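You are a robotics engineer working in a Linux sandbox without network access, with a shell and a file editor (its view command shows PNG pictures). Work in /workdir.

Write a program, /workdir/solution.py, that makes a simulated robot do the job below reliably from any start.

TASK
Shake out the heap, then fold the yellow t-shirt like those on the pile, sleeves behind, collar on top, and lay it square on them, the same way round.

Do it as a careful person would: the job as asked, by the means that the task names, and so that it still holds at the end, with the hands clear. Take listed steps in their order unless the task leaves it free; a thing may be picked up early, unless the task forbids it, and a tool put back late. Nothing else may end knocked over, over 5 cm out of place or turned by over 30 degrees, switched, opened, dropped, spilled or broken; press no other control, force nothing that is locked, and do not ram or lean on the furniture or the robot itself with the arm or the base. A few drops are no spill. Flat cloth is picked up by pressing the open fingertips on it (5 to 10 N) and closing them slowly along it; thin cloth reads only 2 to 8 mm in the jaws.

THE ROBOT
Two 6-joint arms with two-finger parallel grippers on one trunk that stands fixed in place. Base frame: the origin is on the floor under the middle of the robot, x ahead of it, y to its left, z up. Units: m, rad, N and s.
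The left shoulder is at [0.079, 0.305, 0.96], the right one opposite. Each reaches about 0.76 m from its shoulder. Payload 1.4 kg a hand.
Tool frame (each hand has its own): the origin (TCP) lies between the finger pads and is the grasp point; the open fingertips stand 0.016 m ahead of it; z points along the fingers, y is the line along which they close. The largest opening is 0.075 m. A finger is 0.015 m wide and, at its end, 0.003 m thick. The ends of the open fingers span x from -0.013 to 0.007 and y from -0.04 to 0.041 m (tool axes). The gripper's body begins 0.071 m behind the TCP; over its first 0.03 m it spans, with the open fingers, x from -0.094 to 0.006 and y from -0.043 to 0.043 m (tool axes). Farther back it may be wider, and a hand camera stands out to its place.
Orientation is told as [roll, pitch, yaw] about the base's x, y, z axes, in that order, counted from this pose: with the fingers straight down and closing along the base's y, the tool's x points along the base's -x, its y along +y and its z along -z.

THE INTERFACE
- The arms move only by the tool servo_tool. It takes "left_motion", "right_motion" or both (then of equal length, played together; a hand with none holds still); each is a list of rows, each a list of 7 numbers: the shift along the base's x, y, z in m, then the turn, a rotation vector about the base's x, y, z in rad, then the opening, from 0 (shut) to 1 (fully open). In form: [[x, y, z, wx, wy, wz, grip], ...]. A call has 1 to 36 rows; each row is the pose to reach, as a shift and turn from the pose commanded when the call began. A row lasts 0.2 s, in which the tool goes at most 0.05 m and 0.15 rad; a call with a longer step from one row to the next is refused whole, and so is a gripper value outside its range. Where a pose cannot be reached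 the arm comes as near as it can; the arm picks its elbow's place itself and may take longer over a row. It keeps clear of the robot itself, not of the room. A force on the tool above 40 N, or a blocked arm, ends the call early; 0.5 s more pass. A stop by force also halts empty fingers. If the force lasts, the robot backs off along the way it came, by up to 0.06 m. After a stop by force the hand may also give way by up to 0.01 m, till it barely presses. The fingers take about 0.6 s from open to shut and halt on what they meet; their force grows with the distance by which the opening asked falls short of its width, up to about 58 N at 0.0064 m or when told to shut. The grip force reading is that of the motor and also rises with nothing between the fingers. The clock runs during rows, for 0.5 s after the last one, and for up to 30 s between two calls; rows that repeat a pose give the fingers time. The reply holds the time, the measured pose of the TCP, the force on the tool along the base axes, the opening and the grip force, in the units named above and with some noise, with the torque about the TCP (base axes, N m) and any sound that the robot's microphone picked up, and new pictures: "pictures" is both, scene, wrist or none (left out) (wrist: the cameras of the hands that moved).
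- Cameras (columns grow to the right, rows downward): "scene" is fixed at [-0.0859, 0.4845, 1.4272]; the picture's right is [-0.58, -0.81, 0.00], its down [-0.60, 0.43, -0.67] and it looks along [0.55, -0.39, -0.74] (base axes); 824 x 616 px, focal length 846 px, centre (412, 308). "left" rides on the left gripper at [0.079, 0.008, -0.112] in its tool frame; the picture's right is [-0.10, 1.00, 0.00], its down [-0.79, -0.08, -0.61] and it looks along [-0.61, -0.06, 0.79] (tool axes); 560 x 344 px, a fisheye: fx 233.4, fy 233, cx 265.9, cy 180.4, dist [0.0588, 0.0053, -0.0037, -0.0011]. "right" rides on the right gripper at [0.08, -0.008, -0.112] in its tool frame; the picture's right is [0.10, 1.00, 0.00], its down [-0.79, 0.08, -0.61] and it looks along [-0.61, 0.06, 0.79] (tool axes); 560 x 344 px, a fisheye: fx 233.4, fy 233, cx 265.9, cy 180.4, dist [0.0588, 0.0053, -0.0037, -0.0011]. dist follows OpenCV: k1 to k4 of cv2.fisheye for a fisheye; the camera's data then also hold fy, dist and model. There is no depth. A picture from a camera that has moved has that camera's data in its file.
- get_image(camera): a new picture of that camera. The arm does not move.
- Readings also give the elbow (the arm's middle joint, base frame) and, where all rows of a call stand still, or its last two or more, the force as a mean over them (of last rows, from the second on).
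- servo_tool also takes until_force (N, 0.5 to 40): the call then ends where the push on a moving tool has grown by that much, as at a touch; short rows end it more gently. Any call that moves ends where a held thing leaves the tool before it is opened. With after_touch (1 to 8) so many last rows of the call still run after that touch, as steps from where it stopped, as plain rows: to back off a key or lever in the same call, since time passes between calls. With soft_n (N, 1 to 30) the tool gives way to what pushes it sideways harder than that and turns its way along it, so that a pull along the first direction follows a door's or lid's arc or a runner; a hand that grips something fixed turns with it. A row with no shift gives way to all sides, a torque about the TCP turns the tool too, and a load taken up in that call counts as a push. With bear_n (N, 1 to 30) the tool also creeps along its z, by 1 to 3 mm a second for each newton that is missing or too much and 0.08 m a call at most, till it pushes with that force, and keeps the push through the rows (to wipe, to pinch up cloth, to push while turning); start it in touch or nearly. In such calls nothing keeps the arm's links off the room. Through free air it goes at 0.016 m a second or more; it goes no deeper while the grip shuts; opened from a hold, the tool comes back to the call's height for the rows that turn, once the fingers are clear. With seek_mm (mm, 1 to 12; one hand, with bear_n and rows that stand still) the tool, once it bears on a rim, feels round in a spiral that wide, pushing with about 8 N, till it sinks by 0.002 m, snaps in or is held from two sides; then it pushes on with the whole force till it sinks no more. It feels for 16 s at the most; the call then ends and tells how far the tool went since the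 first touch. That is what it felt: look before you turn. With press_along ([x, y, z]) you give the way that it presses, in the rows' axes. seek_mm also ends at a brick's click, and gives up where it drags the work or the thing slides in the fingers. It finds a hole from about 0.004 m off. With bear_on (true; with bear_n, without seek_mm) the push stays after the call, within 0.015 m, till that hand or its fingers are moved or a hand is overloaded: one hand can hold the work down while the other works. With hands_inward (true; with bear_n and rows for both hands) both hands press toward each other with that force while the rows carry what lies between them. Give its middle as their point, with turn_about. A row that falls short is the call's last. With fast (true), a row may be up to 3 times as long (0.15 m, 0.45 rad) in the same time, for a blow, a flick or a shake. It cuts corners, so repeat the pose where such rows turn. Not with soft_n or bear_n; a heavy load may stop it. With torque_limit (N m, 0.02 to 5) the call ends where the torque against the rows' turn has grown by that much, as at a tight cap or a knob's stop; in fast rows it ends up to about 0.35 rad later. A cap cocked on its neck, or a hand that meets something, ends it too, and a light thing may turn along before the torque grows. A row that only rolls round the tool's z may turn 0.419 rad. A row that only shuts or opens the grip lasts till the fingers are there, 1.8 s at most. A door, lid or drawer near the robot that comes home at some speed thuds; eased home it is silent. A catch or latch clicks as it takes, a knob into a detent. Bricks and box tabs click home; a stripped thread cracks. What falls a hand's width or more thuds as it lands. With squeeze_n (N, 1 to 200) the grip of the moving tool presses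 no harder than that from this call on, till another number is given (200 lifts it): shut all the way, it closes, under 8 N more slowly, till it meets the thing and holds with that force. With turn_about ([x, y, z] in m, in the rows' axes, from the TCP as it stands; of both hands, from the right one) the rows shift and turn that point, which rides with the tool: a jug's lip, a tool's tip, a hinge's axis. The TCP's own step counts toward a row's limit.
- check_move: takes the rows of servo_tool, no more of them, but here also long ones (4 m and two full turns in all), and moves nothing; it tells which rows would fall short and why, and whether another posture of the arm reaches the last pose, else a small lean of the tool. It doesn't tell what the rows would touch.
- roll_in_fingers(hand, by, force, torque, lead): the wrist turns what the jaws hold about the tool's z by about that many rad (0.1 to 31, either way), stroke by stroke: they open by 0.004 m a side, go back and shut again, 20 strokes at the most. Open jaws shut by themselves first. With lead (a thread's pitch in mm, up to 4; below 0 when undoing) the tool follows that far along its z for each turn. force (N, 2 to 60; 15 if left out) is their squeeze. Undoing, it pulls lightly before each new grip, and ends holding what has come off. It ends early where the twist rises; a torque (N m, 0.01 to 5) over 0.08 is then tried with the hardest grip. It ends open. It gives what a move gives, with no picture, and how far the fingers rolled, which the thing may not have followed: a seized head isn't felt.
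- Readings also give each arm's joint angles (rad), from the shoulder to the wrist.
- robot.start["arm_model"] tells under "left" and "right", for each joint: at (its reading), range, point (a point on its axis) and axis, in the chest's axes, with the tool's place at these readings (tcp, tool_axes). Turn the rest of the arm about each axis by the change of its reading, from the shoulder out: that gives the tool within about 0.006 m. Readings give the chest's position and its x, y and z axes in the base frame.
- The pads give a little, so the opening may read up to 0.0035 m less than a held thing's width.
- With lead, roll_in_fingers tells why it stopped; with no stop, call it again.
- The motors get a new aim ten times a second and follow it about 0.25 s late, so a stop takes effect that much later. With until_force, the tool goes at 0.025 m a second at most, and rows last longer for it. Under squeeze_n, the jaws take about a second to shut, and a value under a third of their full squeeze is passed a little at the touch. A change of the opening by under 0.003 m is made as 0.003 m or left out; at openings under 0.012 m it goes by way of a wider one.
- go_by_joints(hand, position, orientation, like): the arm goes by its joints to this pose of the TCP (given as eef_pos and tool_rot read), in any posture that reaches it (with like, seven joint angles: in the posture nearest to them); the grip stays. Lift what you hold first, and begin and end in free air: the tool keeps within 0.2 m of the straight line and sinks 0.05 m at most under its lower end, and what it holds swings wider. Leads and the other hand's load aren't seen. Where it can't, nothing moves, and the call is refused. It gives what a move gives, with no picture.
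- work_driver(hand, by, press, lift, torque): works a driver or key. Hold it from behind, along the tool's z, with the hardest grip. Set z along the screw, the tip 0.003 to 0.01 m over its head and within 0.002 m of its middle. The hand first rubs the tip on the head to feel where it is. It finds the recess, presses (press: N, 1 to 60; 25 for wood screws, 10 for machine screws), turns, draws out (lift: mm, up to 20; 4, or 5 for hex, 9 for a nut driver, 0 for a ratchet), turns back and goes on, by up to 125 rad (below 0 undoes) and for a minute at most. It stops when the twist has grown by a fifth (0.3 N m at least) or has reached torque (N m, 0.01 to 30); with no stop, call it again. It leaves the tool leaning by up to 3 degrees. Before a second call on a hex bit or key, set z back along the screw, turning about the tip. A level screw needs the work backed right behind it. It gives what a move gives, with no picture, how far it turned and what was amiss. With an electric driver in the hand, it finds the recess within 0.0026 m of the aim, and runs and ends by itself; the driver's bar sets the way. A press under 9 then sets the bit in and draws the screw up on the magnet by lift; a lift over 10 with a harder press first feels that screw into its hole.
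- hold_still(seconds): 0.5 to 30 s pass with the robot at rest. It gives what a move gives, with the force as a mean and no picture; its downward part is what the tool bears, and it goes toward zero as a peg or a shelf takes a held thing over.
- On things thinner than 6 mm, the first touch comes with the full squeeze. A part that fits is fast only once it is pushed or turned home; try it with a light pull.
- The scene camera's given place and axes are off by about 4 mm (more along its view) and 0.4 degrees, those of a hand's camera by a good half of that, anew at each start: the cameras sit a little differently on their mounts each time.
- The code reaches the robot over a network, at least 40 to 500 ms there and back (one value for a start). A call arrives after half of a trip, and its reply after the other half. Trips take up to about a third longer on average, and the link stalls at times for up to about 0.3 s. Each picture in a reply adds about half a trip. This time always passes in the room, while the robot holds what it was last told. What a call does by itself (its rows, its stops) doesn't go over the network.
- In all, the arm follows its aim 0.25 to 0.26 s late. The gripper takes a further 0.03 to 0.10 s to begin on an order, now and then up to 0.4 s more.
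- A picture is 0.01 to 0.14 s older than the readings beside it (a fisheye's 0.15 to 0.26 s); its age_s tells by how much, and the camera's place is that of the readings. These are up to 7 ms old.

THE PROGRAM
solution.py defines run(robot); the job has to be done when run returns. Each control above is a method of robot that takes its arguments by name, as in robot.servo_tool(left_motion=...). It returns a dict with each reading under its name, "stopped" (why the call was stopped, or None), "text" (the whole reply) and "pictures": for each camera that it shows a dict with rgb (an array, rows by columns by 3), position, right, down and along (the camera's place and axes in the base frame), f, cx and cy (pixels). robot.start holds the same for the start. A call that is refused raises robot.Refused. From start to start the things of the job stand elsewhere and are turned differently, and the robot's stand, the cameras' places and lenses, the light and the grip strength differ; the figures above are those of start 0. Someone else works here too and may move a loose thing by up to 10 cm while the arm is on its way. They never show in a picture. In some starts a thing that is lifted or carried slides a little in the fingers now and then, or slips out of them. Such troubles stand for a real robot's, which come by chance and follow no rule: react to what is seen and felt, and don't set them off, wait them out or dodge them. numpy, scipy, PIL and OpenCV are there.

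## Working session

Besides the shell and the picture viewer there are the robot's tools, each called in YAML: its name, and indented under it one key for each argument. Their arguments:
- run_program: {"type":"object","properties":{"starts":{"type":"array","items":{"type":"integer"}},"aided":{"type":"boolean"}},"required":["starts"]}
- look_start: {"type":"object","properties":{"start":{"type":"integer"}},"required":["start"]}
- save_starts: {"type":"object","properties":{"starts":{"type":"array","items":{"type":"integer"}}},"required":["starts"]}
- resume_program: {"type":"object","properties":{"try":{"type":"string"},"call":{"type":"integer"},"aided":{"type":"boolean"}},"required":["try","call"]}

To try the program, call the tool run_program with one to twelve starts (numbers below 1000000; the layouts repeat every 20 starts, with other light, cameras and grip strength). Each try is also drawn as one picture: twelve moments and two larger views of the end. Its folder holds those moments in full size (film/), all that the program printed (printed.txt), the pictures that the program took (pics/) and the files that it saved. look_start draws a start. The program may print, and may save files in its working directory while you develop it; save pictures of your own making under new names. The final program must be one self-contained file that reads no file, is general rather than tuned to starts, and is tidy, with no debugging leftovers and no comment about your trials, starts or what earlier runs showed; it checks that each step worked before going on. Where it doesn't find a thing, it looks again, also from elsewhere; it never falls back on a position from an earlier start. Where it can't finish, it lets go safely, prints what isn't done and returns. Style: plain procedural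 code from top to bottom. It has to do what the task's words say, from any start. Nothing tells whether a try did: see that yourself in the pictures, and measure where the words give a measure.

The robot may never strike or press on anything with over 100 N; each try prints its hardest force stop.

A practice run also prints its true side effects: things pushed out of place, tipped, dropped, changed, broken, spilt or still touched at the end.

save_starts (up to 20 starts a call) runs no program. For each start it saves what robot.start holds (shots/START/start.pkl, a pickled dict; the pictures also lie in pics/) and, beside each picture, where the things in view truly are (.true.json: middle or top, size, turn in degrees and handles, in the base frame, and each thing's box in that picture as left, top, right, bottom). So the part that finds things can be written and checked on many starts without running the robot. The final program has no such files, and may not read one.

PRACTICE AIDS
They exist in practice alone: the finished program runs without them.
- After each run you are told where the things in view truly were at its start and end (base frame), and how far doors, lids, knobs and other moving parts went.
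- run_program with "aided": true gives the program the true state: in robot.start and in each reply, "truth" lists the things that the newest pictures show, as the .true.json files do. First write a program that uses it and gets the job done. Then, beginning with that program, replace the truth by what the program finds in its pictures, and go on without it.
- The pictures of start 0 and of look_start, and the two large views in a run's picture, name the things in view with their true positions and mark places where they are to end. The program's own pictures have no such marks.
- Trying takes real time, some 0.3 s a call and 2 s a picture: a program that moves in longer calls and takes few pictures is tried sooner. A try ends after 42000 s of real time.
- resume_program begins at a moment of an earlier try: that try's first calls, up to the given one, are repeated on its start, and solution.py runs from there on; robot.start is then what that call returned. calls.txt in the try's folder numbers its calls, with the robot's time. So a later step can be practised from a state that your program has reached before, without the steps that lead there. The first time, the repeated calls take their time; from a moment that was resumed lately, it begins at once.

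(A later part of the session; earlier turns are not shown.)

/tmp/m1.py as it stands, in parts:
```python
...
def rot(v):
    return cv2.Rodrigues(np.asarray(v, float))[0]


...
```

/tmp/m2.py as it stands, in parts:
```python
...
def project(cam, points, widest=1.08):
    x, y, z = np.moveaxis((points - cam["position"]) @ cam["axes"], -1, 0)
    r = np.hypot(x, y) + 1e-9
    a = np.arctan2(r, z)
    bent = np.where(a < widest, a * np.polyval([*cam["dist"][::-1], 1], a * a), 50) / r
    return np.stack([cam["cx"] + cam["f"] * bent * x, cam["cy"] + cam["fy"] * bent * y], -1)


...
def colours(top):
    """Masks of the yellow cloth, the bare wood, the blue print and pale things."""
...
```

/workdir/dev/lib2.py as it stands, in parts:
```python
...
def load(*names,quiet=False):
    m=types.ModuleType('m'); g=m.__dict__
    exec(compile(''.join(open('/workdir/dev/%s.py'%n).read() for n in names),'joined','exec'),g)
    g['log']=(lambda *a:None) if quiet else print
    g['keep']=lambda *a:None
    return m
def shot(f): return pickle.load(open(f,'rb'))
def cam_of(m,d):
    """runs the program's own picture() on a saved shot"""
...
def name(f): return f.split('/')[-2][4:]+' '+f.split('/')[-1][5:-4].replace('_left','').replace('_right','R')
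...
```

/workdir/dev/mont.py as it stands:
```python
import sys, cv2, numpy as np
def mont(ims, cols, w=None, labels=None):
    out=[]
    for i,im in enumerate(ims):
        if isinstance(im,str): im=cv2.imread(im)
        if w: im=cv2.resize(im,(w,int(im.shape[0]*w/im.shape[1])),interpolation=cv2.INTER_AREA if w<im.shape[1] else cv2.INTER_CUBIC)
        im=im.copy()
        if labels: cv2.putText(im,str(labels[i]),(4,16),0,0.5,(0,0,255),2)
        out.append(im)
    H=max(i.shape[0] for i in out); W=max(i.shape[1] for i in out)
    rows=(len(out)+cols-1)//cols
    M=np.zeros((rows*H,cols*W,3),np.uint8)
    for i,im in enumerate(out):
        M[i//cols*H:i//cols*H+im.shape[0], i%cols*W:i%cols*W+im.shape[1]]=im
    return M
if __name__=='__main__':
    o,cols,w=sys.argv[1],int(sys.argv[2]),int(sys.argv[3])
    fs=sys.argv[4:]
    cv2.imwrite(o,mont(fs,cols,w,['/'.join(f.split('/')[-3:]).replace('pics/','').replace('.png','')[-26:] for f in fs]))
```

View /workdir/view/a.png

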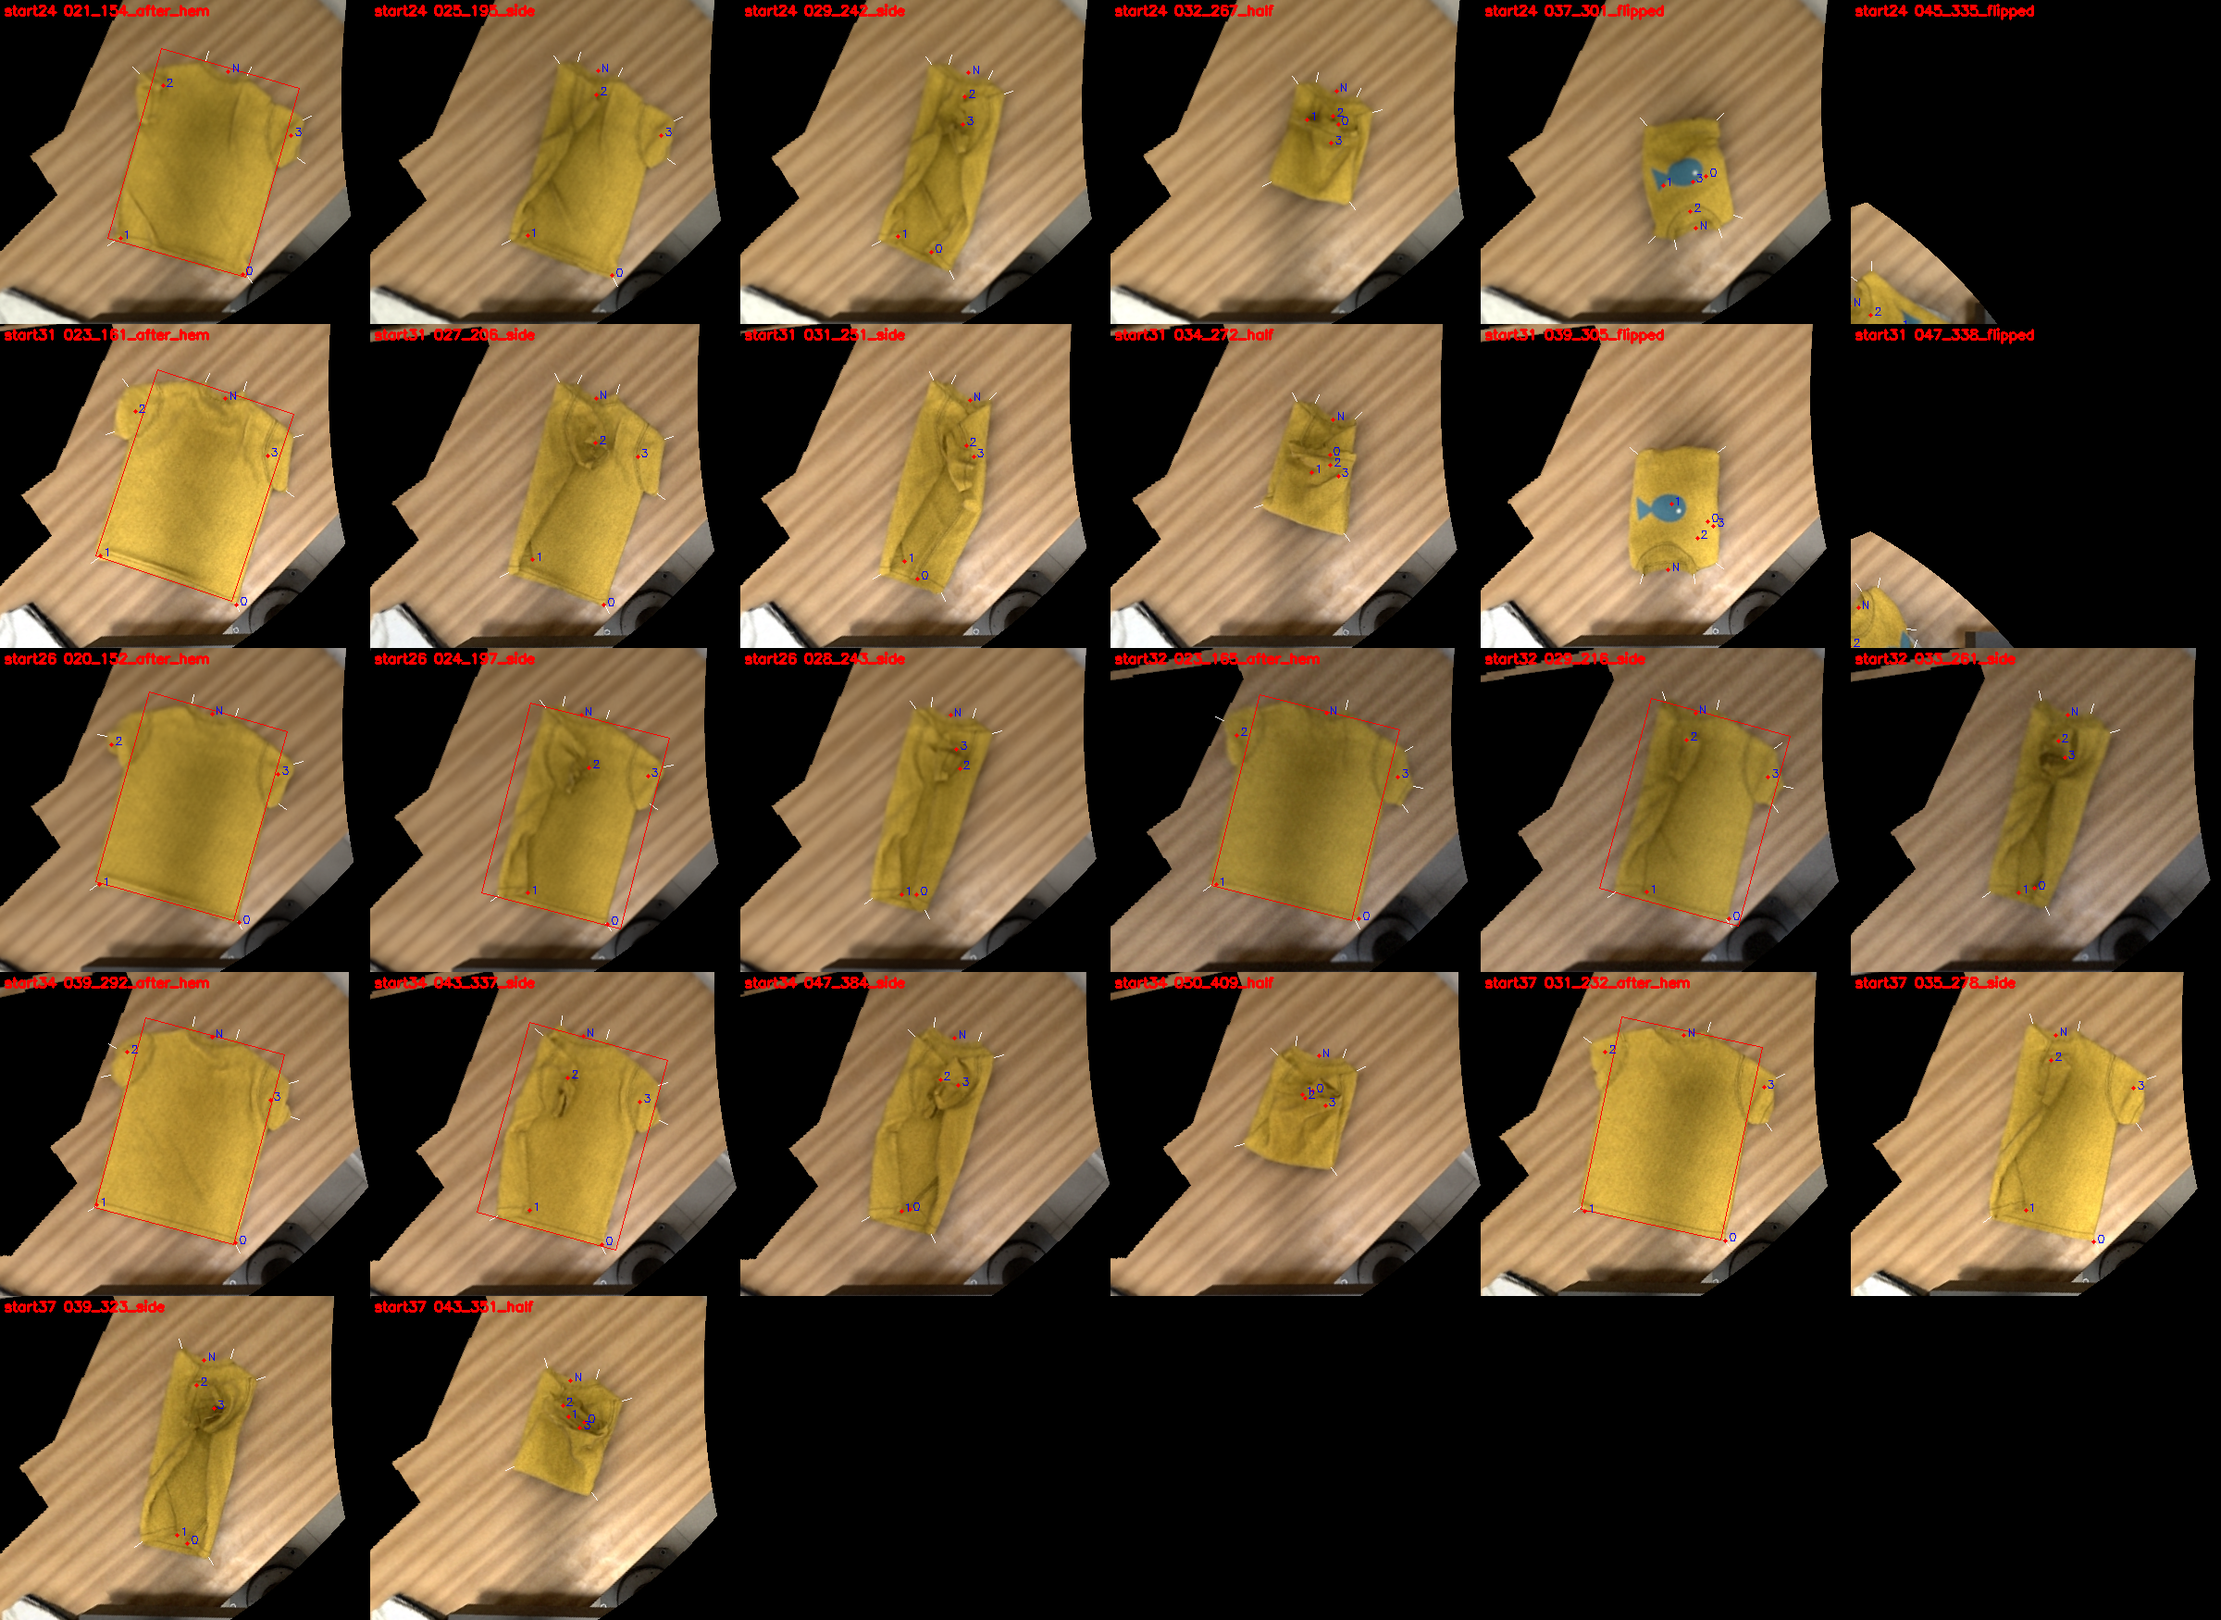

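```bash
cd /workdir; for s in 24 31 26 32 34 37; do echo "== $s"; grep  "FLAT?\|WIDTHS\|MOVE [cs]\|FOLLOW\|SNAP.*side\|after_hem\|^shift\|PINCH" runs/027_start$s/log.txt | sed -n '/after_hem/,$p' | cut -c1-200 | head -34; done
```

```text
== 24
SNAP 21 after_hem left [[0.227, 0.155, 0.742], [0.305, 0.419, 0.76], [0.633, 0.327, 0.77], [0.526, 0.05, 0.741]] [0.664, 0.186, 0.742] 0.89 0.773
FLAT? body 1.000 corner 0.82 length 0.406 sleeve 0.14 (array([0.262, 0.298]), array([ 0.962, -0.274]))
WIDTHS 1 [0.145 0.156 0.157 0.177 0.186] corner [0.145 0.025] sleeve [0.187 0.341] widest [0.187 0.341]
MOVE corner 1 [0.145 0.028]
PINCH left (array([0.329, 0.429]), array([-0.274, -0.962])) (-0.2771437397179962, array([-0.025, -0.087])) r 0.296 opening 0.040
shift left [-0.002  0.004] agree 0.97
SNAP 23 side left [[0.227, 0.155, 0.742], [0.299, 0.338, 0.752], [0.632, 0.327, 0.767], [0.526, 0.05, 0.741]] [0.664, 0.187, 0.742] 0.83 0.772
FOLLOW (np.float32(0.96711826), (array([0.26 , 0.298]), array([ 0.962, -0.274])))
WIDTHS 1 [0.097 0.118 0.146 0.177 0.185] corner [0.097 0.023] sleeve [0.187 0.341] widest [0.187 0.341]
MOVE sleeve 1 [0.187 0.341]
PINCH left (array([0.64 , 0.385]), array([-0.274, -0.962])) (-0.2512478145598746, array([ 0.517, -0.231])) r 0.583 opening 0.040
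shift left [ 0.006 -0.006] agree 0.97
SNAP 25 side left [[0.224, 0.156, 0.742], [0.31, 0.339, 0.747], [0.615, 0.189, 0.745], [0.526, 0.05, 0.741]] [0.665, 0.187, 0.743] 0.68 0.777
FOLLOW (np.float32(0.93911403), (array([0.265, 0.301]), array([ 0.957, -0.29 ])))
WIDTHS 1 [0.087 0.088 0.081 0.085 0.09 ] corner [0.087 0.024] sleeve [0.094 0.388] widest [0.094 0.373]
WIDTHS -1 [0.156 0.156 0.156 0.191 0.182] corner [-0.156  0.024] sleeve [-0.193  0.3  ] widest [-0.193  0.3  ]
MOVE corner -1 [-0.156  0.028]
PINCH left (array([0.247, 0.143]), array([0.29 , 0.957])) (-0.28510581341239066, array([-0.175,  0.146])) r 0.240 opening 0.040
shift left [-0.002  0.006] agree 0.97
SNAP 27 side left [[0.27, 0.267, 0.751], [0.308, 0.337, 0.747], [0.61, 0.188, 0.745], [0.509, 0.054, 0.741]] [0.661, 0.186, 0.742] 0.59 0.777
FOLLOW (np.float32(0.9481662), (array([0.261, 0.3  ]), array([ 0.957, -0.29 ])))
WIDTHS -1 [0.084 0.104 0.119 0.189 0.158] corner [-0.084  0.023] sleeve [-0.189  0.314] widest [-0.189  0.314]
MOVE sleeve -1 [-0.189  0.314]
PINCH left (array([0.507, 0.028]), array([0.29 , 0.957])) (-0.30728840037953387, array([0.294, 0.002])) r 0.521 opening 0.040
shift left [ 0.002 -0.002] agree 0.96
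SNAP 29 side left [[0.274, 0.266, 0.754], [0.308, 0.337, 0.747], [0.609, 0.193, 0.745], [0.55, 0.197, 0.754]] [0.661, 0.186, 0.742] 0.5 0.784
FOLLOW (np.float32(0.95313066), (array([0.261, 0.3  ]), array([ 0.957, -0.29 ])))
WIDTHS -1 [0.085 0.097 0.095 0.091 0.086] corner [-0.085  0.023] sleeve [-0.095  0.235] widest [-0.097  0.149]
PINCH left (array([0.292, 0.364]), array([ 0.957, -0.29 ])) (1.2635079264153626, array([ 0.002, -0.294])) r 0.240 opening 0.044
PINCH right (array([0.235, 0.236]), array([ 0.957, -0.29 ])) (1.3953944840492103, array([0.164, 0.396])) r 0.560 opening 0.044
shift left [-0.004 -0.006] agree 0.98
shift right [0.002 0.016] agree 0.98
PINCH left (array([0.416, 0.318]), array([ 0.957, -0.29 ])) (1.2635079264153626, array([ 0.002, -0.294])) r 0.359 opening 0.048
PINCH right (array([0.378, 0.181]), array([ 0.957, -0.29 ])) (1.2987155847664498, array([0.222, 0.445])) r 0.575 opening 0.048
== 31
SNAP 23 after_hem left [[0.213, 0.168, 0.742], [0.319, 0.461, 0.744], [0.629, 0.387, 0.741], [0.534, 0.101, 0.741]] [0.657, 0.192, 0.744] 0.91 0.768
FLAT? body 1.000 corner 1.00 length 0.421 sleeve 0.19 (array([0.269, 0.324]), array([ 0.949, -0.315]))
WIDTHS 1 [0.163 0.163 0.164 0.213 0.209] corner [0.163 0.024] sleeve [0.214 0.326] widest [0.214 0.326]
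MOVE corner 1 [0.163 0.028]
PINCH left (array([0.346, 0.47 ]), array([-0.315, -0.949])) (-0.32082140934722275, array([-0.028, -0.085])) r 0.331 opening 0.040
shift left [-0.    -0.002] agree 0.98
SNAP 25 side left [[0.212, 0.174, 0.742], [0.3, 0.345, 0.757], [0.614, 0.387, 0.741], [0.532, 0.101, 0.741]] [0.658, 0.192, 0.743] 0.84 0.769
FOLLOW (np.float32(0.9553516), (array([0.27 , 0.328]), array([ 0.943, -0.332])))
WIDTHS 1 [0.093 0.109 0.132 0.208 0.193] corner [0.093 0.023] sleeve [0.21 0.32] widest [0.21 0.32]
MOVE sleeve 1 [0.21 0.32]
PINCH left (array([0.641, 0.42 ]), array([-0.332, -0.943])) (-0.11237877670904436, array([ 0.544, -0.157])) r 0.586 opening 0.040
shift left [ 0.006 -0.01 ] agree 0.97
SNAP 27 side left [[0.212, 0.174, 0.742], [0.31, 0.328, 0.748], [0.561, 0.192, 0.755], [0.532, 0.101, 0.741]] [0.658, 0.191, 0.744] 0.68 0.77
FOLLOW (np.float32(0.96648777), (array([0.265, 0.327]), array([ 0.943, -0.332])))
WIDTHS 1 [0.062 0.07  0.077 0.086 0.09 ] corner [0.062 0.023] sleeve [0.093 0.377] widest [0.093 0.377]
WIDTHS -1 [0.166 0.163 0.163 0.187 0.173] corner [-0.166  0.024] sleeve [-0.193  0.272] widest [-0.193  0.272]
MOVE corner -1 [-0.166  0.028]
PINCH left (array([0.237, 0.161]), array([0.332, 0.943])) (-0.3255833337255711, array([-0.235,  0.176])) r 0.221 opening 0.040
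shift left [-0.006 -0.   ] agree 0.98
SNAP 29 side left [[0.266, 0.297, 0.754], [0.307, 0.324, 0.748], [0.557, 0.193, 0.754], [0.519, 0.11, 0.741]] [0.654, 0.186, 0.742] 0.57 0.772
FOLLOW (np.float32(0.91890347), (array([0.265, 0.327]), array([ 0.943, -0.332])))
WIDTHS -1 [0.093 0.1   0.119 0.172 0.167] corner [-0.093  0.023] sleeve [-0.176  0.328] widest [-0.176  0.328]
MOVE sleeve -1 [-0.176  0.328]
PINCH left (array([0.516, 0.053]), array([0.332, 0.943])) (-0.3509660700087591, array([ 0.294, -0.01 ])) r 0.517 opening 0.040
shift left [-0.002 -0.006] agree 0.99
SNAP 31 side left [[0.268, 0.296, 0.754], [0.307, 0.324, 0.748], [0.556, 0.191, 0.752], [0.532, 0.175, 0.767]] [0.654, 0.183, 0.742] 0.47 0.775
FOLLOW (np.float32(0.89577705), (array([0.263, 0.326]), array([ 0.943, -0.332])))
WIDTHS -1 [0.092 0.098 0.11  0.087 0.066] corner [-0.092  0.025] sleeve [-0.11   0.208] widest [-0.11   0.186]
PINCH left (array([0.277, 0.377]), array([ 0.943, -0.332])) (1.219830256786136, array([-0.01 , -0.294])) r 0.230 opening 0.044
PINCH right (array([0.236, 0.248]), array([ 0.943, -0.332])) (1.351716814419984, array([0.182, 0.389])) r 0.571 opening 0.044
shift left [-0.002  0.004] agree 0.99
shift right [ 0.004 -0.004] agree 0.98
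PINCH left (array([0.413, 0.332]), array([ 0.943, -0.332])) (1.2198302567861363, array([-0.01 , -0.294])) r 0.357 opening 0.048
PINCH right (array([0.366, 0.192]), array([ 0.943, -0.332])) (1.2550379151372235, array([0.241, 0.435])) r 0.578 opening 0.048
== 26
SNAP 20 after_hem left [[0.226, 0.161, 0.743], [0.308, 0.464, 0.744], [0.61, 0.437, 0.741], [0.546, 0.078, 0.741]] [0.676, 0.221, 0.742] 0.93 0.775
FLAT? body 1.000 corner 1.00 length 0.412 sleeve 0.24 (array([0.272, 0.323]), array([ 0.962, -0.272]))
WIDTHS 1 [0.161 0.162 0.162 0.217 0.19 ] corner [0.161 0.024] sleeve [0.217 0.31 ] widest [0.217 0.31 ]
MOVE corner 1 [0.161 0.028]
PINCH left (array([0.343, 0.47 ]), array([-0.272, -0.962])) (-0.2751382366211326, array([-0.024, -0.087])) r 0.328 opening 0.040
shift left [-0.004 -0.002] agree 0.98
SNAP 22 side left [[0.223, 0.166, 0.743], [0.29, 0.345, 0.754], [0.594, 0.437, 0.741], [0.543, 0.079, 0.741]] [0.674, 0.223, 0.742] 0.84 0.773
FOLLOW (np.float32(0.90248644), (array([0.269, 0.326]), array([ 0.962, -0.272])))
WIDTHS 1 [0.091 0.104 0.119 0.206 0.177] corner [0.091 0.024] sleeve [0.206 0.294] widest [0.206 0.294]
MOVE sleeve 1 [0.206 0.294]
PINCH left (array([0.607, 0.444]), array([-0.272, -0.962])) (-0.2526219464116398, array([ 0.45 , -0.213])) r 0.563 opening 0.040
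shift left [-0.006 -0.002] agree 0.98
SNAP 24 side left [[0.223, 0.166, 0.743], [0.29, 0.338, 0.755], [0.56, 0.206, 0.752], [0.543, 0.079, 0.741]] [0.674, 0.223, 0.742] 0.73 0.775
FOLLOW (np.float32(0.9006275), (array([0.269, 0.328]), array([ 0.957, -0.288])))
WIDTHS 1 [0.086 0.089 0.096 0.098 0.098] corner [0.086 0.023] sleeve [0.099 0.313] widest [0.099 0.303]
WIDTHS -1 [0.164 0.162 0.16  0.185 0.188] corner [-0.164  0.023] sleeve [-0.191  0.344] widest [-0.191  0.344]
MOVE corner -1 [-0.164  0.028]
PINCH left (array([0.248, 0.162]), array([0.288, 0.957])) (-0.283100310315527, array([-0.176,  0.146])) r 0.229 opening 0.040
shift left [-0.006 -0.   ] agree 0.97
SNAP 26 side left [[0.279, 0.296, 0.757], [0.287, 0.33, 0.755], [0.556, 0.205, 0.752], [0.528, 0.091, 0.741]] [0.67, 0.22, 0.742] 0.63 0.774
FOLLOW (np.float32(0.94335234), (array([0.266, 0.325]), array([ 0.957, -0.288])))
WIDTHS -1 [0.093 0.102 0.119 0.177 0.164] corner [-0.093  0.023] sleeve [-0.185  0.33 ] widest [-0.185  0.33 ]
MOVE sleeve -1 [-0.185  0.33 ]
PINCH left (array([0.529, 0.052]), array([0.288, 0.957])) (-0.3052828972826696, array([0.294, 0.003])) r 0.529 opening 0.040
shift left [0.006 0.002] agree 0.99
SNAP 28 side left [[0.287, 0.298, 0.749], [0.287, 0.329, 0.755], [0.559, 0.205, 0.749], [0.6, 0.212, 0.771]] [0.673, 0.225, 0.742] 0.48 0.778
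FOLLOW (np.float32(0.94497734), (array([0.268, 0.322]), array([ 0.962, -0.272])))
WIDTHS -1 [0.053 0.063 0.072 0.077 0.082] corner [-0.053  0.023] sleeve [-0.083  0.367] widest [-0.083  0.367]
PINCH left (array([0.286, 0.404]), array([ 0.962, -0.272])) (1.2829667220321699, array([ 0.008, -0.294])) r 0.248 opening 0.044
PINCH right (array([0.25 , 0.272]), array([ 0.962, -0.272])) (1.321554015331886, array([0.23 , 0.518])) r 0.600 opening 0.044
shift left [-0.002 -0.006] agree 0.99
shift right [-0.     0.034] agree 0.98
== 32
SNAP 23 after_hem left [[0.234, 0.141, 0.744], [0.308, 0.451, 0.751], [0.63, 0.406, 0.741], [0.54, 0.057, 0.741]] [0.677, 0.213, 0.742] 0.93 0.777
FLAT? body 1.000 corner 1.00 length 0.424 sleeve 0.41 (array([0.267, 0.309]), array([ 0.97 , -0.244]))
WIDTHS 1 [0.165 0.166 0.166 0.203 0.216] corner [0.165 0.023] sleeve [0.218 0.351] widest [0.218 0.351]
MOVE corner 1 [0.165 0.028]
PINCH left (array([0.335, 0.462]), array([-0.244, -0.97 ])) (-0.24671335589126764, array([-0.022, -0.087])) r 0.317 opening 0.040
shift left [-0.004 -0.   ] agree 0.98
SNAP 26 side left [[0.234, 0.141, 0.744], [0.289, 0.33, 0.756], [0.606, 0.408, 0.741], [0.54, 0.057, 0.741]] [0.677, 0.215, 0.742] 0.85 0.775
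FOLLOW (np.float32(0.94613856), (array([0.267, 0.309]), array([ 0.97 , -0.244])))
WIDTHS 1 [0.095 0.105 0.13  0.209 0.193] corner [0.095 0.025] sleeve [0.216 0.329] widest [0.216 0.329]
MOVE sleeve 1 [0.216 0.329]
PINCH left (array([0.639, 0.438]), array([-0.244, -0.97 ])) (-0.020817430733145945, array([ 0.556, -0.106])) r 0.588 opening 0.040
shift left [ 0.014 -0.008] agree 0.97
shift left [ 0.014 -0.008] agree 0.97
SNAP 29 side left [[0.234, 0.141, 0.744], [0.292, 0.32, 0.75], [0.62, 0.234, 0.759], [0.54, 0.057, 0.741]] [0.678, 0.215, 0.742] 0.71 0.773
FOLLOW (np.float32(0.9633902), (array([0.269, 0.308]), array([ 0.97 , -0.244])))
WIDTHS 1 [0.088 0.087 0.084 0.087 0.088] corner [0.088 0.023] sleeve [0.089 0.337] widest [0.089 0.27 ]
WIDTHS -1 [0.167 0.166 0.164 0.214 0.19 ] corner [-0.167  0.024] sleeve [-0.214  0.314] widest [-0.214  0.314]
MOVE corner -1 [-0.167  0.028]
PINCH left (array([0.256, 0.14 ]), array([0.244, 0.97 ])) (-0.23722213706571954, array([-0.182,  0.137])) r 0.249 opening 0.040
shift left [-0.    -0.012] agree 0.98
SNAP 31 side left [[0.29, 0.274, 0.761], [0.291, 0.316, 0.75], [0.617, 0.232, 0.759], [0.52, 0.067, 0.741]] [0.674, 0.211, 0.742] 0.61 0.773
FOLLOW (np.float32(0.933169), (array([0.269, 0.306]), array([ 0.97 , -0.244])))
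WIDTHS -1 [0.085 0.103 0.126 0.208 0.182] corner [-0.085  0.024] sleeve [-0.209  0.289] widest [-0.209  0.289]
MOVE sleeve -1 [-0.209  0.289]
PINCH left (array([0.498, 0.034]), array([0.244, 0.97 ])) (-0.2562045747168175, array([0.226, 0.035])) r 0.511 opening 0.040
shift left [ 0.002 -0.012] agree 0.98
SNAP 33 side left [[0.3, 0.281, 0.755], [0.291, 0.316, 0.75], [0.617, 0.231, 0.756], [0.581, 0.217, 0.772]] [0.674, 0.211, 0.742] 0.45 0.784
FOLLOW (np.float32(0.9133448), (array([0.268, 0.302]), array([ 0.97 , -0.244])))
WIDTHS -1 [0.053 0.066 0.074 0.083 0.091] corner [-0.053  0.023] sleeve [-0.092  0.37 ] widest [-0.092  0.37 ]
PINCH left (array([0.292, 0.383]), array([ 0.97 , -0.244])) (1.311391602762034, array([ 0.017, -0.293])) r 0.246 opening 0.044
PINCH right (array([0.258, 0.251]), array([ 0.97 , -0.244])) (1.3465992611131217, array([0.2  , 0.456])) r 0.583 opening 0.044
shift left [-0.006  0.004] agree 0.99
shift right [-0.004  0.04 ] agree 0.99
== 34
SNAP 19 after_hem left [[0.288, 0.185, 0.758], [0.394, 0.178, 0.748], [0.548, 0.21, 0.744], [0.374, 0.427, 0.763]] [0.45, 0.383, 0.754] 0.55 0.78
PINCH left (array([0.544, 0.2  ]), array([-0.834,  0.552])) (0.9792420493199436, array([0.003, 0.166])) r 0.488 opening 0.051
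shift left [-0.     0.002] agree 0.97
PINCH left (array([0.522, 0.478]), array([-0.895, -0.446])) (2.0331383824929716, array([-0.081, -0.04 ])) r 0.489 opening 0.051
shift left [-0. -0.] agree 0.96
PINCH left (array([0.484, 0.534]), array([-0.569, -0.822])) (-0.6022898788586282, array([ 0.006, -0.114])) r 0.480 opening 0.046
PINCH right (array([0.418, 0.062]), array([-0.071,  0.997])) (0.064531958232303, array([0.134, 0.099])) r 0.510 opening 0.046
shift left [-0.002  0.004] agree 0.98
shift right [0.01  0.006] agree 0.98
PINCH left (array([0.274, 0.396]), array([ 0.541, -0.841])) (0.5717901450645936, array([ 0.049, -0.076])) r 0.232 opening 0.046
PINCH right (array([ 0.5  , -0.038]), array([-0.392,  0.92 ])) (0.392954057323226, array([0.159, 0.164])) r 0.511 opening 0.046
shift left [-0.004 -0.   ] agree 0.98
shift right [0.01  0.008] agree 0.97
PINCH left (array([0.351, 0.428]), array([ 0.963, -0.268])) (1.2931933942763094, array([ 0.049, -0.159])) r 0.316 opening 0.040
PINCH right (array([0.277, 0.165]), array([ 0.963, -0.268])) (1.3089991652406605, array([0.142, 0.179])) r 0.511 opening 0.040
shift left [-0.002 -0.004] agree 0.98
shift right [-0.002  0.002] agree 0.97
SNAP 39 after_hem left [[0.234, 0.169, 0.743], [0.316, 0.469, 0.753], [0.645, 0.404, 0.743], [0.543, 0.095, 0.748]] [0.678, 0.221, 0.742] 0.93 0.775
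FLAT? body 1.000 corner 1.00 length 0.421 sleeve 0.28 (array([0.27 , 0.324]), array([ 0.966, -0.259]))
WIDTHS 1 [0.161 0.16  0.16  0.201 0.19 ] corner [0.161 0.023] sleeve [0.201 0.317] widest [0.201 0.317]
MOVE corner 1 [0.161 0.028]
PINCH left (array([0.339, 0.472]), array([-0.259, -0.966])) (-0.2615397845732396, array([-0.023, -0.087])) r 0.325 opening 0.040
shift left [-0.002 -0.004] agree 0.98
SNAP 41 side left [[0.231, 0.178, 0.743], [0.302, 0.337, 0.754], [0.625, 0.401, 0.741], [0.539, 0.096, 0.748]] [0.68, 0.22, 0.742] 0.82 0.774
FOLLOW (np.float32(0.94023955), (array([0.27 , 0.332]), array([ 0.961, -0.275])))
WIDTHS 1 [0.083 0.096 0.114 0.183 0.173] corner [0.083 0.024] sleeve [0.188 0.322] widest [0.188 0.322]
MOVE sleeve 1 [0.188 0.322]
PINCH left (array([0.632, 0.424]), array([-0.275, -0.961])) (-0.25309715193506116, array([ 0.517, -0.232])) r 0.582 opening 0.040
shift left [-0.002 -0.   ] agree 0.96
SNAP 43 side left [[0.231, 0.178, 0.743], [0.305, 0.334, 0.753], [0.591, 0.252, 0.758], [0.539, 0.096, 0.748]] [0.68, 0.219, 0.742] 0.74 0.773
FOLLOW (np.float32(0.941296), (array([0.27 , 0.332]), array([ 0.961, -0.275])))
WIDTHS 1 [0.084 0.099 0.106 0.1   0.093] corner [0.084 0.024] sleeve [0.106 0.238] widest [0.108 0.196]
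WIDTHS -1 [0.16  0.159 0.161 0.204 0.184] corner [-0.16   0.023] sleeve [-0.204  0.296] widest [-0.204  0.296]
MOVE corner -1 [-0.16   0.028]
== 37
SNAP 31 after_hem left [[0.239, 0.149, 0.742], [0.302, 0.453, 0.752], [0.645, 0.41, 0.741], [0.57, 0.067, 0.741]] [0.681, 0.24, 0.748] 0.92 0.767
FLAT? body 1.000 corner 1.00 length 0.419 sleeve 0.35 (array([0.273, 0.311]), array([ 0.978, -0.209]))
WIDTHS 1 [0.163 0.163 0.165 0.196 0.205] corner [0.163 0.024] sleeve [0.21  0.346] widest [0.21  0.346]
MOVE corner 1 [0.163 0.028]
PINCH left (array([0.335, 0.465]), array([-0.209, -0.978])) (-0.2108761805066536, array([-0.019, -0.088])) r 0.318 opening 0.040
shift left [-0.    -0.012] agree 0.97
SNAP 33 side left [[0.236, 0.154, 0.742], [0.299, 0.31, 0.756], [0.636, 0.407, 0.741], [0.568, 0.068, 0.741]] [0.681, 0.24, 0.748] 0.82 0.772
FOLLOW (np.float32(0.9531645), (array([0.274, 0.313]), array([ 0.978, -0.209])))
WIDTHS 1 [0.082 0.095 0.117 0.183 0.185] corner [0.082 0.023] sleeve [0.201 0.338] widest [0.201 0.338]
MOVE sleeve 1 [0.201 0.338]
PINCH left (array([0.646, 0.439]), array([-0.209, -0.978])) (0.0150197446514683, array([ 0.56 , -0.086])) r 0.595 opening 0.040
shift left [ 0.004 -0.006] agree 0.98
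SNAP 35 side left [[0.236, 0.154, 0.742], [0.304, 0.301, 0.752], [0.628, 0.246, 0.757], [0.568, 0.068, 0.741]] [0.682, 0.236, 0.742] 0.69 0.773
FOLLOW (np.float32(0.9513852), (array([0.274, 0.315]), array([ 0.974, -0.226])))
WIDTHS 1 [0.075 0.077 0.077 0.08  0.082] corner [0.075 0.029] sleeve [0.082 0.343] widest [0.082 0.322]
WIDTHS -1 [0.164 0.164 0.161 0.206 0.2  ] corner [-0.164  0.023] sleeve [-0.206  0.307] widest [-0.206  0.307]
MOVE corner -1 [-0.164  0.028]
PINCH left (array([0.264, 0.149]), array([0.226, 0.974])) (-0.22201492088779307, array([-0.116,  0.119])) r 0.250 opening 0.040
shift left [-0.01  -0.008] agree 0.97
SNAP 37 side left [[0.275, 0.272, 0.75], [0.303, 0.296, 0.751], [0.624, 0.244, 0.757], [0.543, 0.072, 0.741]] [0.678, 0.23, 0.742] 0.61 0.772
FOLLOW (np.float32(0.92898345), (array([0.272, 0.315]), array([ 0.97 , -0.243])))
WIDTHS -1 [0.1   0.108 0.13  0.2   0.179] corner [-0.1    0.023] sleeve [-0.203  0.291] widest [-0.203  0.291]
MOVE sleeve -1 [-0.203  0.291]
PINCH left (array([0.504, 0.048]), array([0.243, 0.97 ])) (-0.2552739843720894, array([0.226, 0.035])) r 0.509 opening 0.040
shift left [-0.006 -0.004] agree 0.98
SNAP 39 side left [[0.285, 0.274, 0.75], [0.303, 0.296, 0.751], [0.627, 0.254, 0.754], [0.577, 0.217, 0.776]] [0.68, 0.237, 0.742] 0.5 0.78
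FOLLOW (np.float32(0.9308411), (array([0.272, 0.315]), array([ 0.974, -0.226])))
WIDTHS -1 [0.092 0.095 0.098 0.096 0.105] corner [-0.092  0.023] sleeve [-0.106  0.368] widest [-0.106  0.368]
PINCH left (array([0.283, 0.372]), array([ 0.974, -0.226])) (1.3297754856267052, array([ 0.022, -0.293])) r 0.234 opening 0.044
PINCH right (array([0.253, 0.239]), array([ 0.974, -0.226])) (1.3616620432605535, array([0.178, 0.39 ])) r 0.571 opening 0.044
shift left [ 0.008 -0.   ] agree 0.98
shift right [-0.008  0.034] agree 0.99
shift again right [-0.008  0.034] agree 0.99
PINCH left (array([0.437, 0.348]), array([ 0.974, -0.226])) (1.3297754856267057, array([ 0.022, -0.293])) r 0.382 opening 0.048
```

```bash
cd /workdir; cat dev/zoom.py; cat > dev/big.py <<'EOF'
"""big.py cols scale files: rectified, contrast-stretched lookout views of the folding area"""
import sys; sys.path.insert(0,'/workdir/dev')
from lib2 import *
m=load('m1','m2',quiet=True); ims=[]
cols,scale=int(sys.argv[1]),float(sys.argv[2]); fs=sys.argv[3:]
for f in fs:
    d=shot(f); cam=cam_of(m,d)
    xs=np.arange(0.74,0.17,-0.002/scale); ys=np.arange(0.53,-0.02,-0.002/scale)
    X,Y=np.meshgrid(xs,ys,indexing='ij'); P=np.dstack([X,Y,np.full(X.shape,0.748)])
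    P=(P-cam['tcp'])@m.rot(cam['axes']@d['eps'])+cam['tcp']
    pix=m.project(cam,P).astype(np.float32)
    top=cv2.remap(cam['rgb'],pix[...,0],pix[...,1],cv2.INTER_CUBIC)
    g=top.astype(np.float32); y=m.colours(top)['yellow']; lum=g[...,:2].mean(-1)
    mean=cv2.GaussianBlur(lum*y,(0,0),25*scale)/(cv2.GaussianBlur(y*1.0,(0,0),25*scale)+1e-6)
    e=np.clip(170+(cv2.GaussianBlur(lum,(0,0),0.5*scale)/(mean+1)-1)*420,0,255)
    im=np.where(y[...,None],e[...,None]*[0.25,0.9,1.0],top[...,::-1]*0.6).astype(np.uint8)
    ims.append(im)
cv2.imwrite('/workdir/view/a.png',mont(ims,cols,None,[name(f) for f in fs]))
EOF
python3 dev/big.py 5 1.5 $(for s in 26 32 31; do ls runs/027_start$s/shot_*after_hem* | tail -1; ls runs/027_start$s/shot_*side*; done)
```

```text
import sys; sys.path.insert(0,'/workdir/dev')
from lib2 import *
# usage: zoom.py cols scale files : top view turned so that the shirt's usual axis points up
m=load('m1','m2',quiet=True); ims=[]
cols,scale=int(sys.argv[1]),float(sys.argv[2]); fs=sys.argv[3:]
for f in fs:
    d=shot(f); cam=cam_of(m,d); turn=np.linalg.solve(m.S['weight'],m.S['evidence'])
    v=m.read_view([cam],0.746); c=m.GRID[v['patch']].mean(0)
    fr=d.get('frame') or (c,m.heading(-0.35)); fr=(c,fr[1])
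    st=0.001/scale
    g=m.world(np.stack(np.meshgrid(np.arange(0.27,-0.27,-st),np.arange(0.27,-0.27,-st)),-1),fr)
    pts=(np.dstack([g,np.full(g.shape[:2],0.746)])-cam['tcp'])@m.rot(cam['axes']@turn)+cam['tcp']
    pix=m.project(cam,pts).astype(np.float32)
    im=cv2.remap(cam['rgb'],pix[...,0],pix[...,1],cv2.INTER_CUBIC)[...,::-1].astype(np.float32)
    im=np.clip(im*(200/np.percentile(im[...,2],95)),0,255).astype(np.uint8).copy()
    t=truth_of(d)
    if t:
        for i,k in enumerate(t['own_corners']+[t['neck']]):
            u,w=m.local(np.array(k[:2]),fr); cv2.circle(im,(int((0.27-u)/st),int((0.27-w)/st)),2,(0,0,255),-1)
    ims.append(im)
cv2.imwrite('/workdir/view/a.png',mont(ims,cols,None,[name(f) for f in fs]))
```

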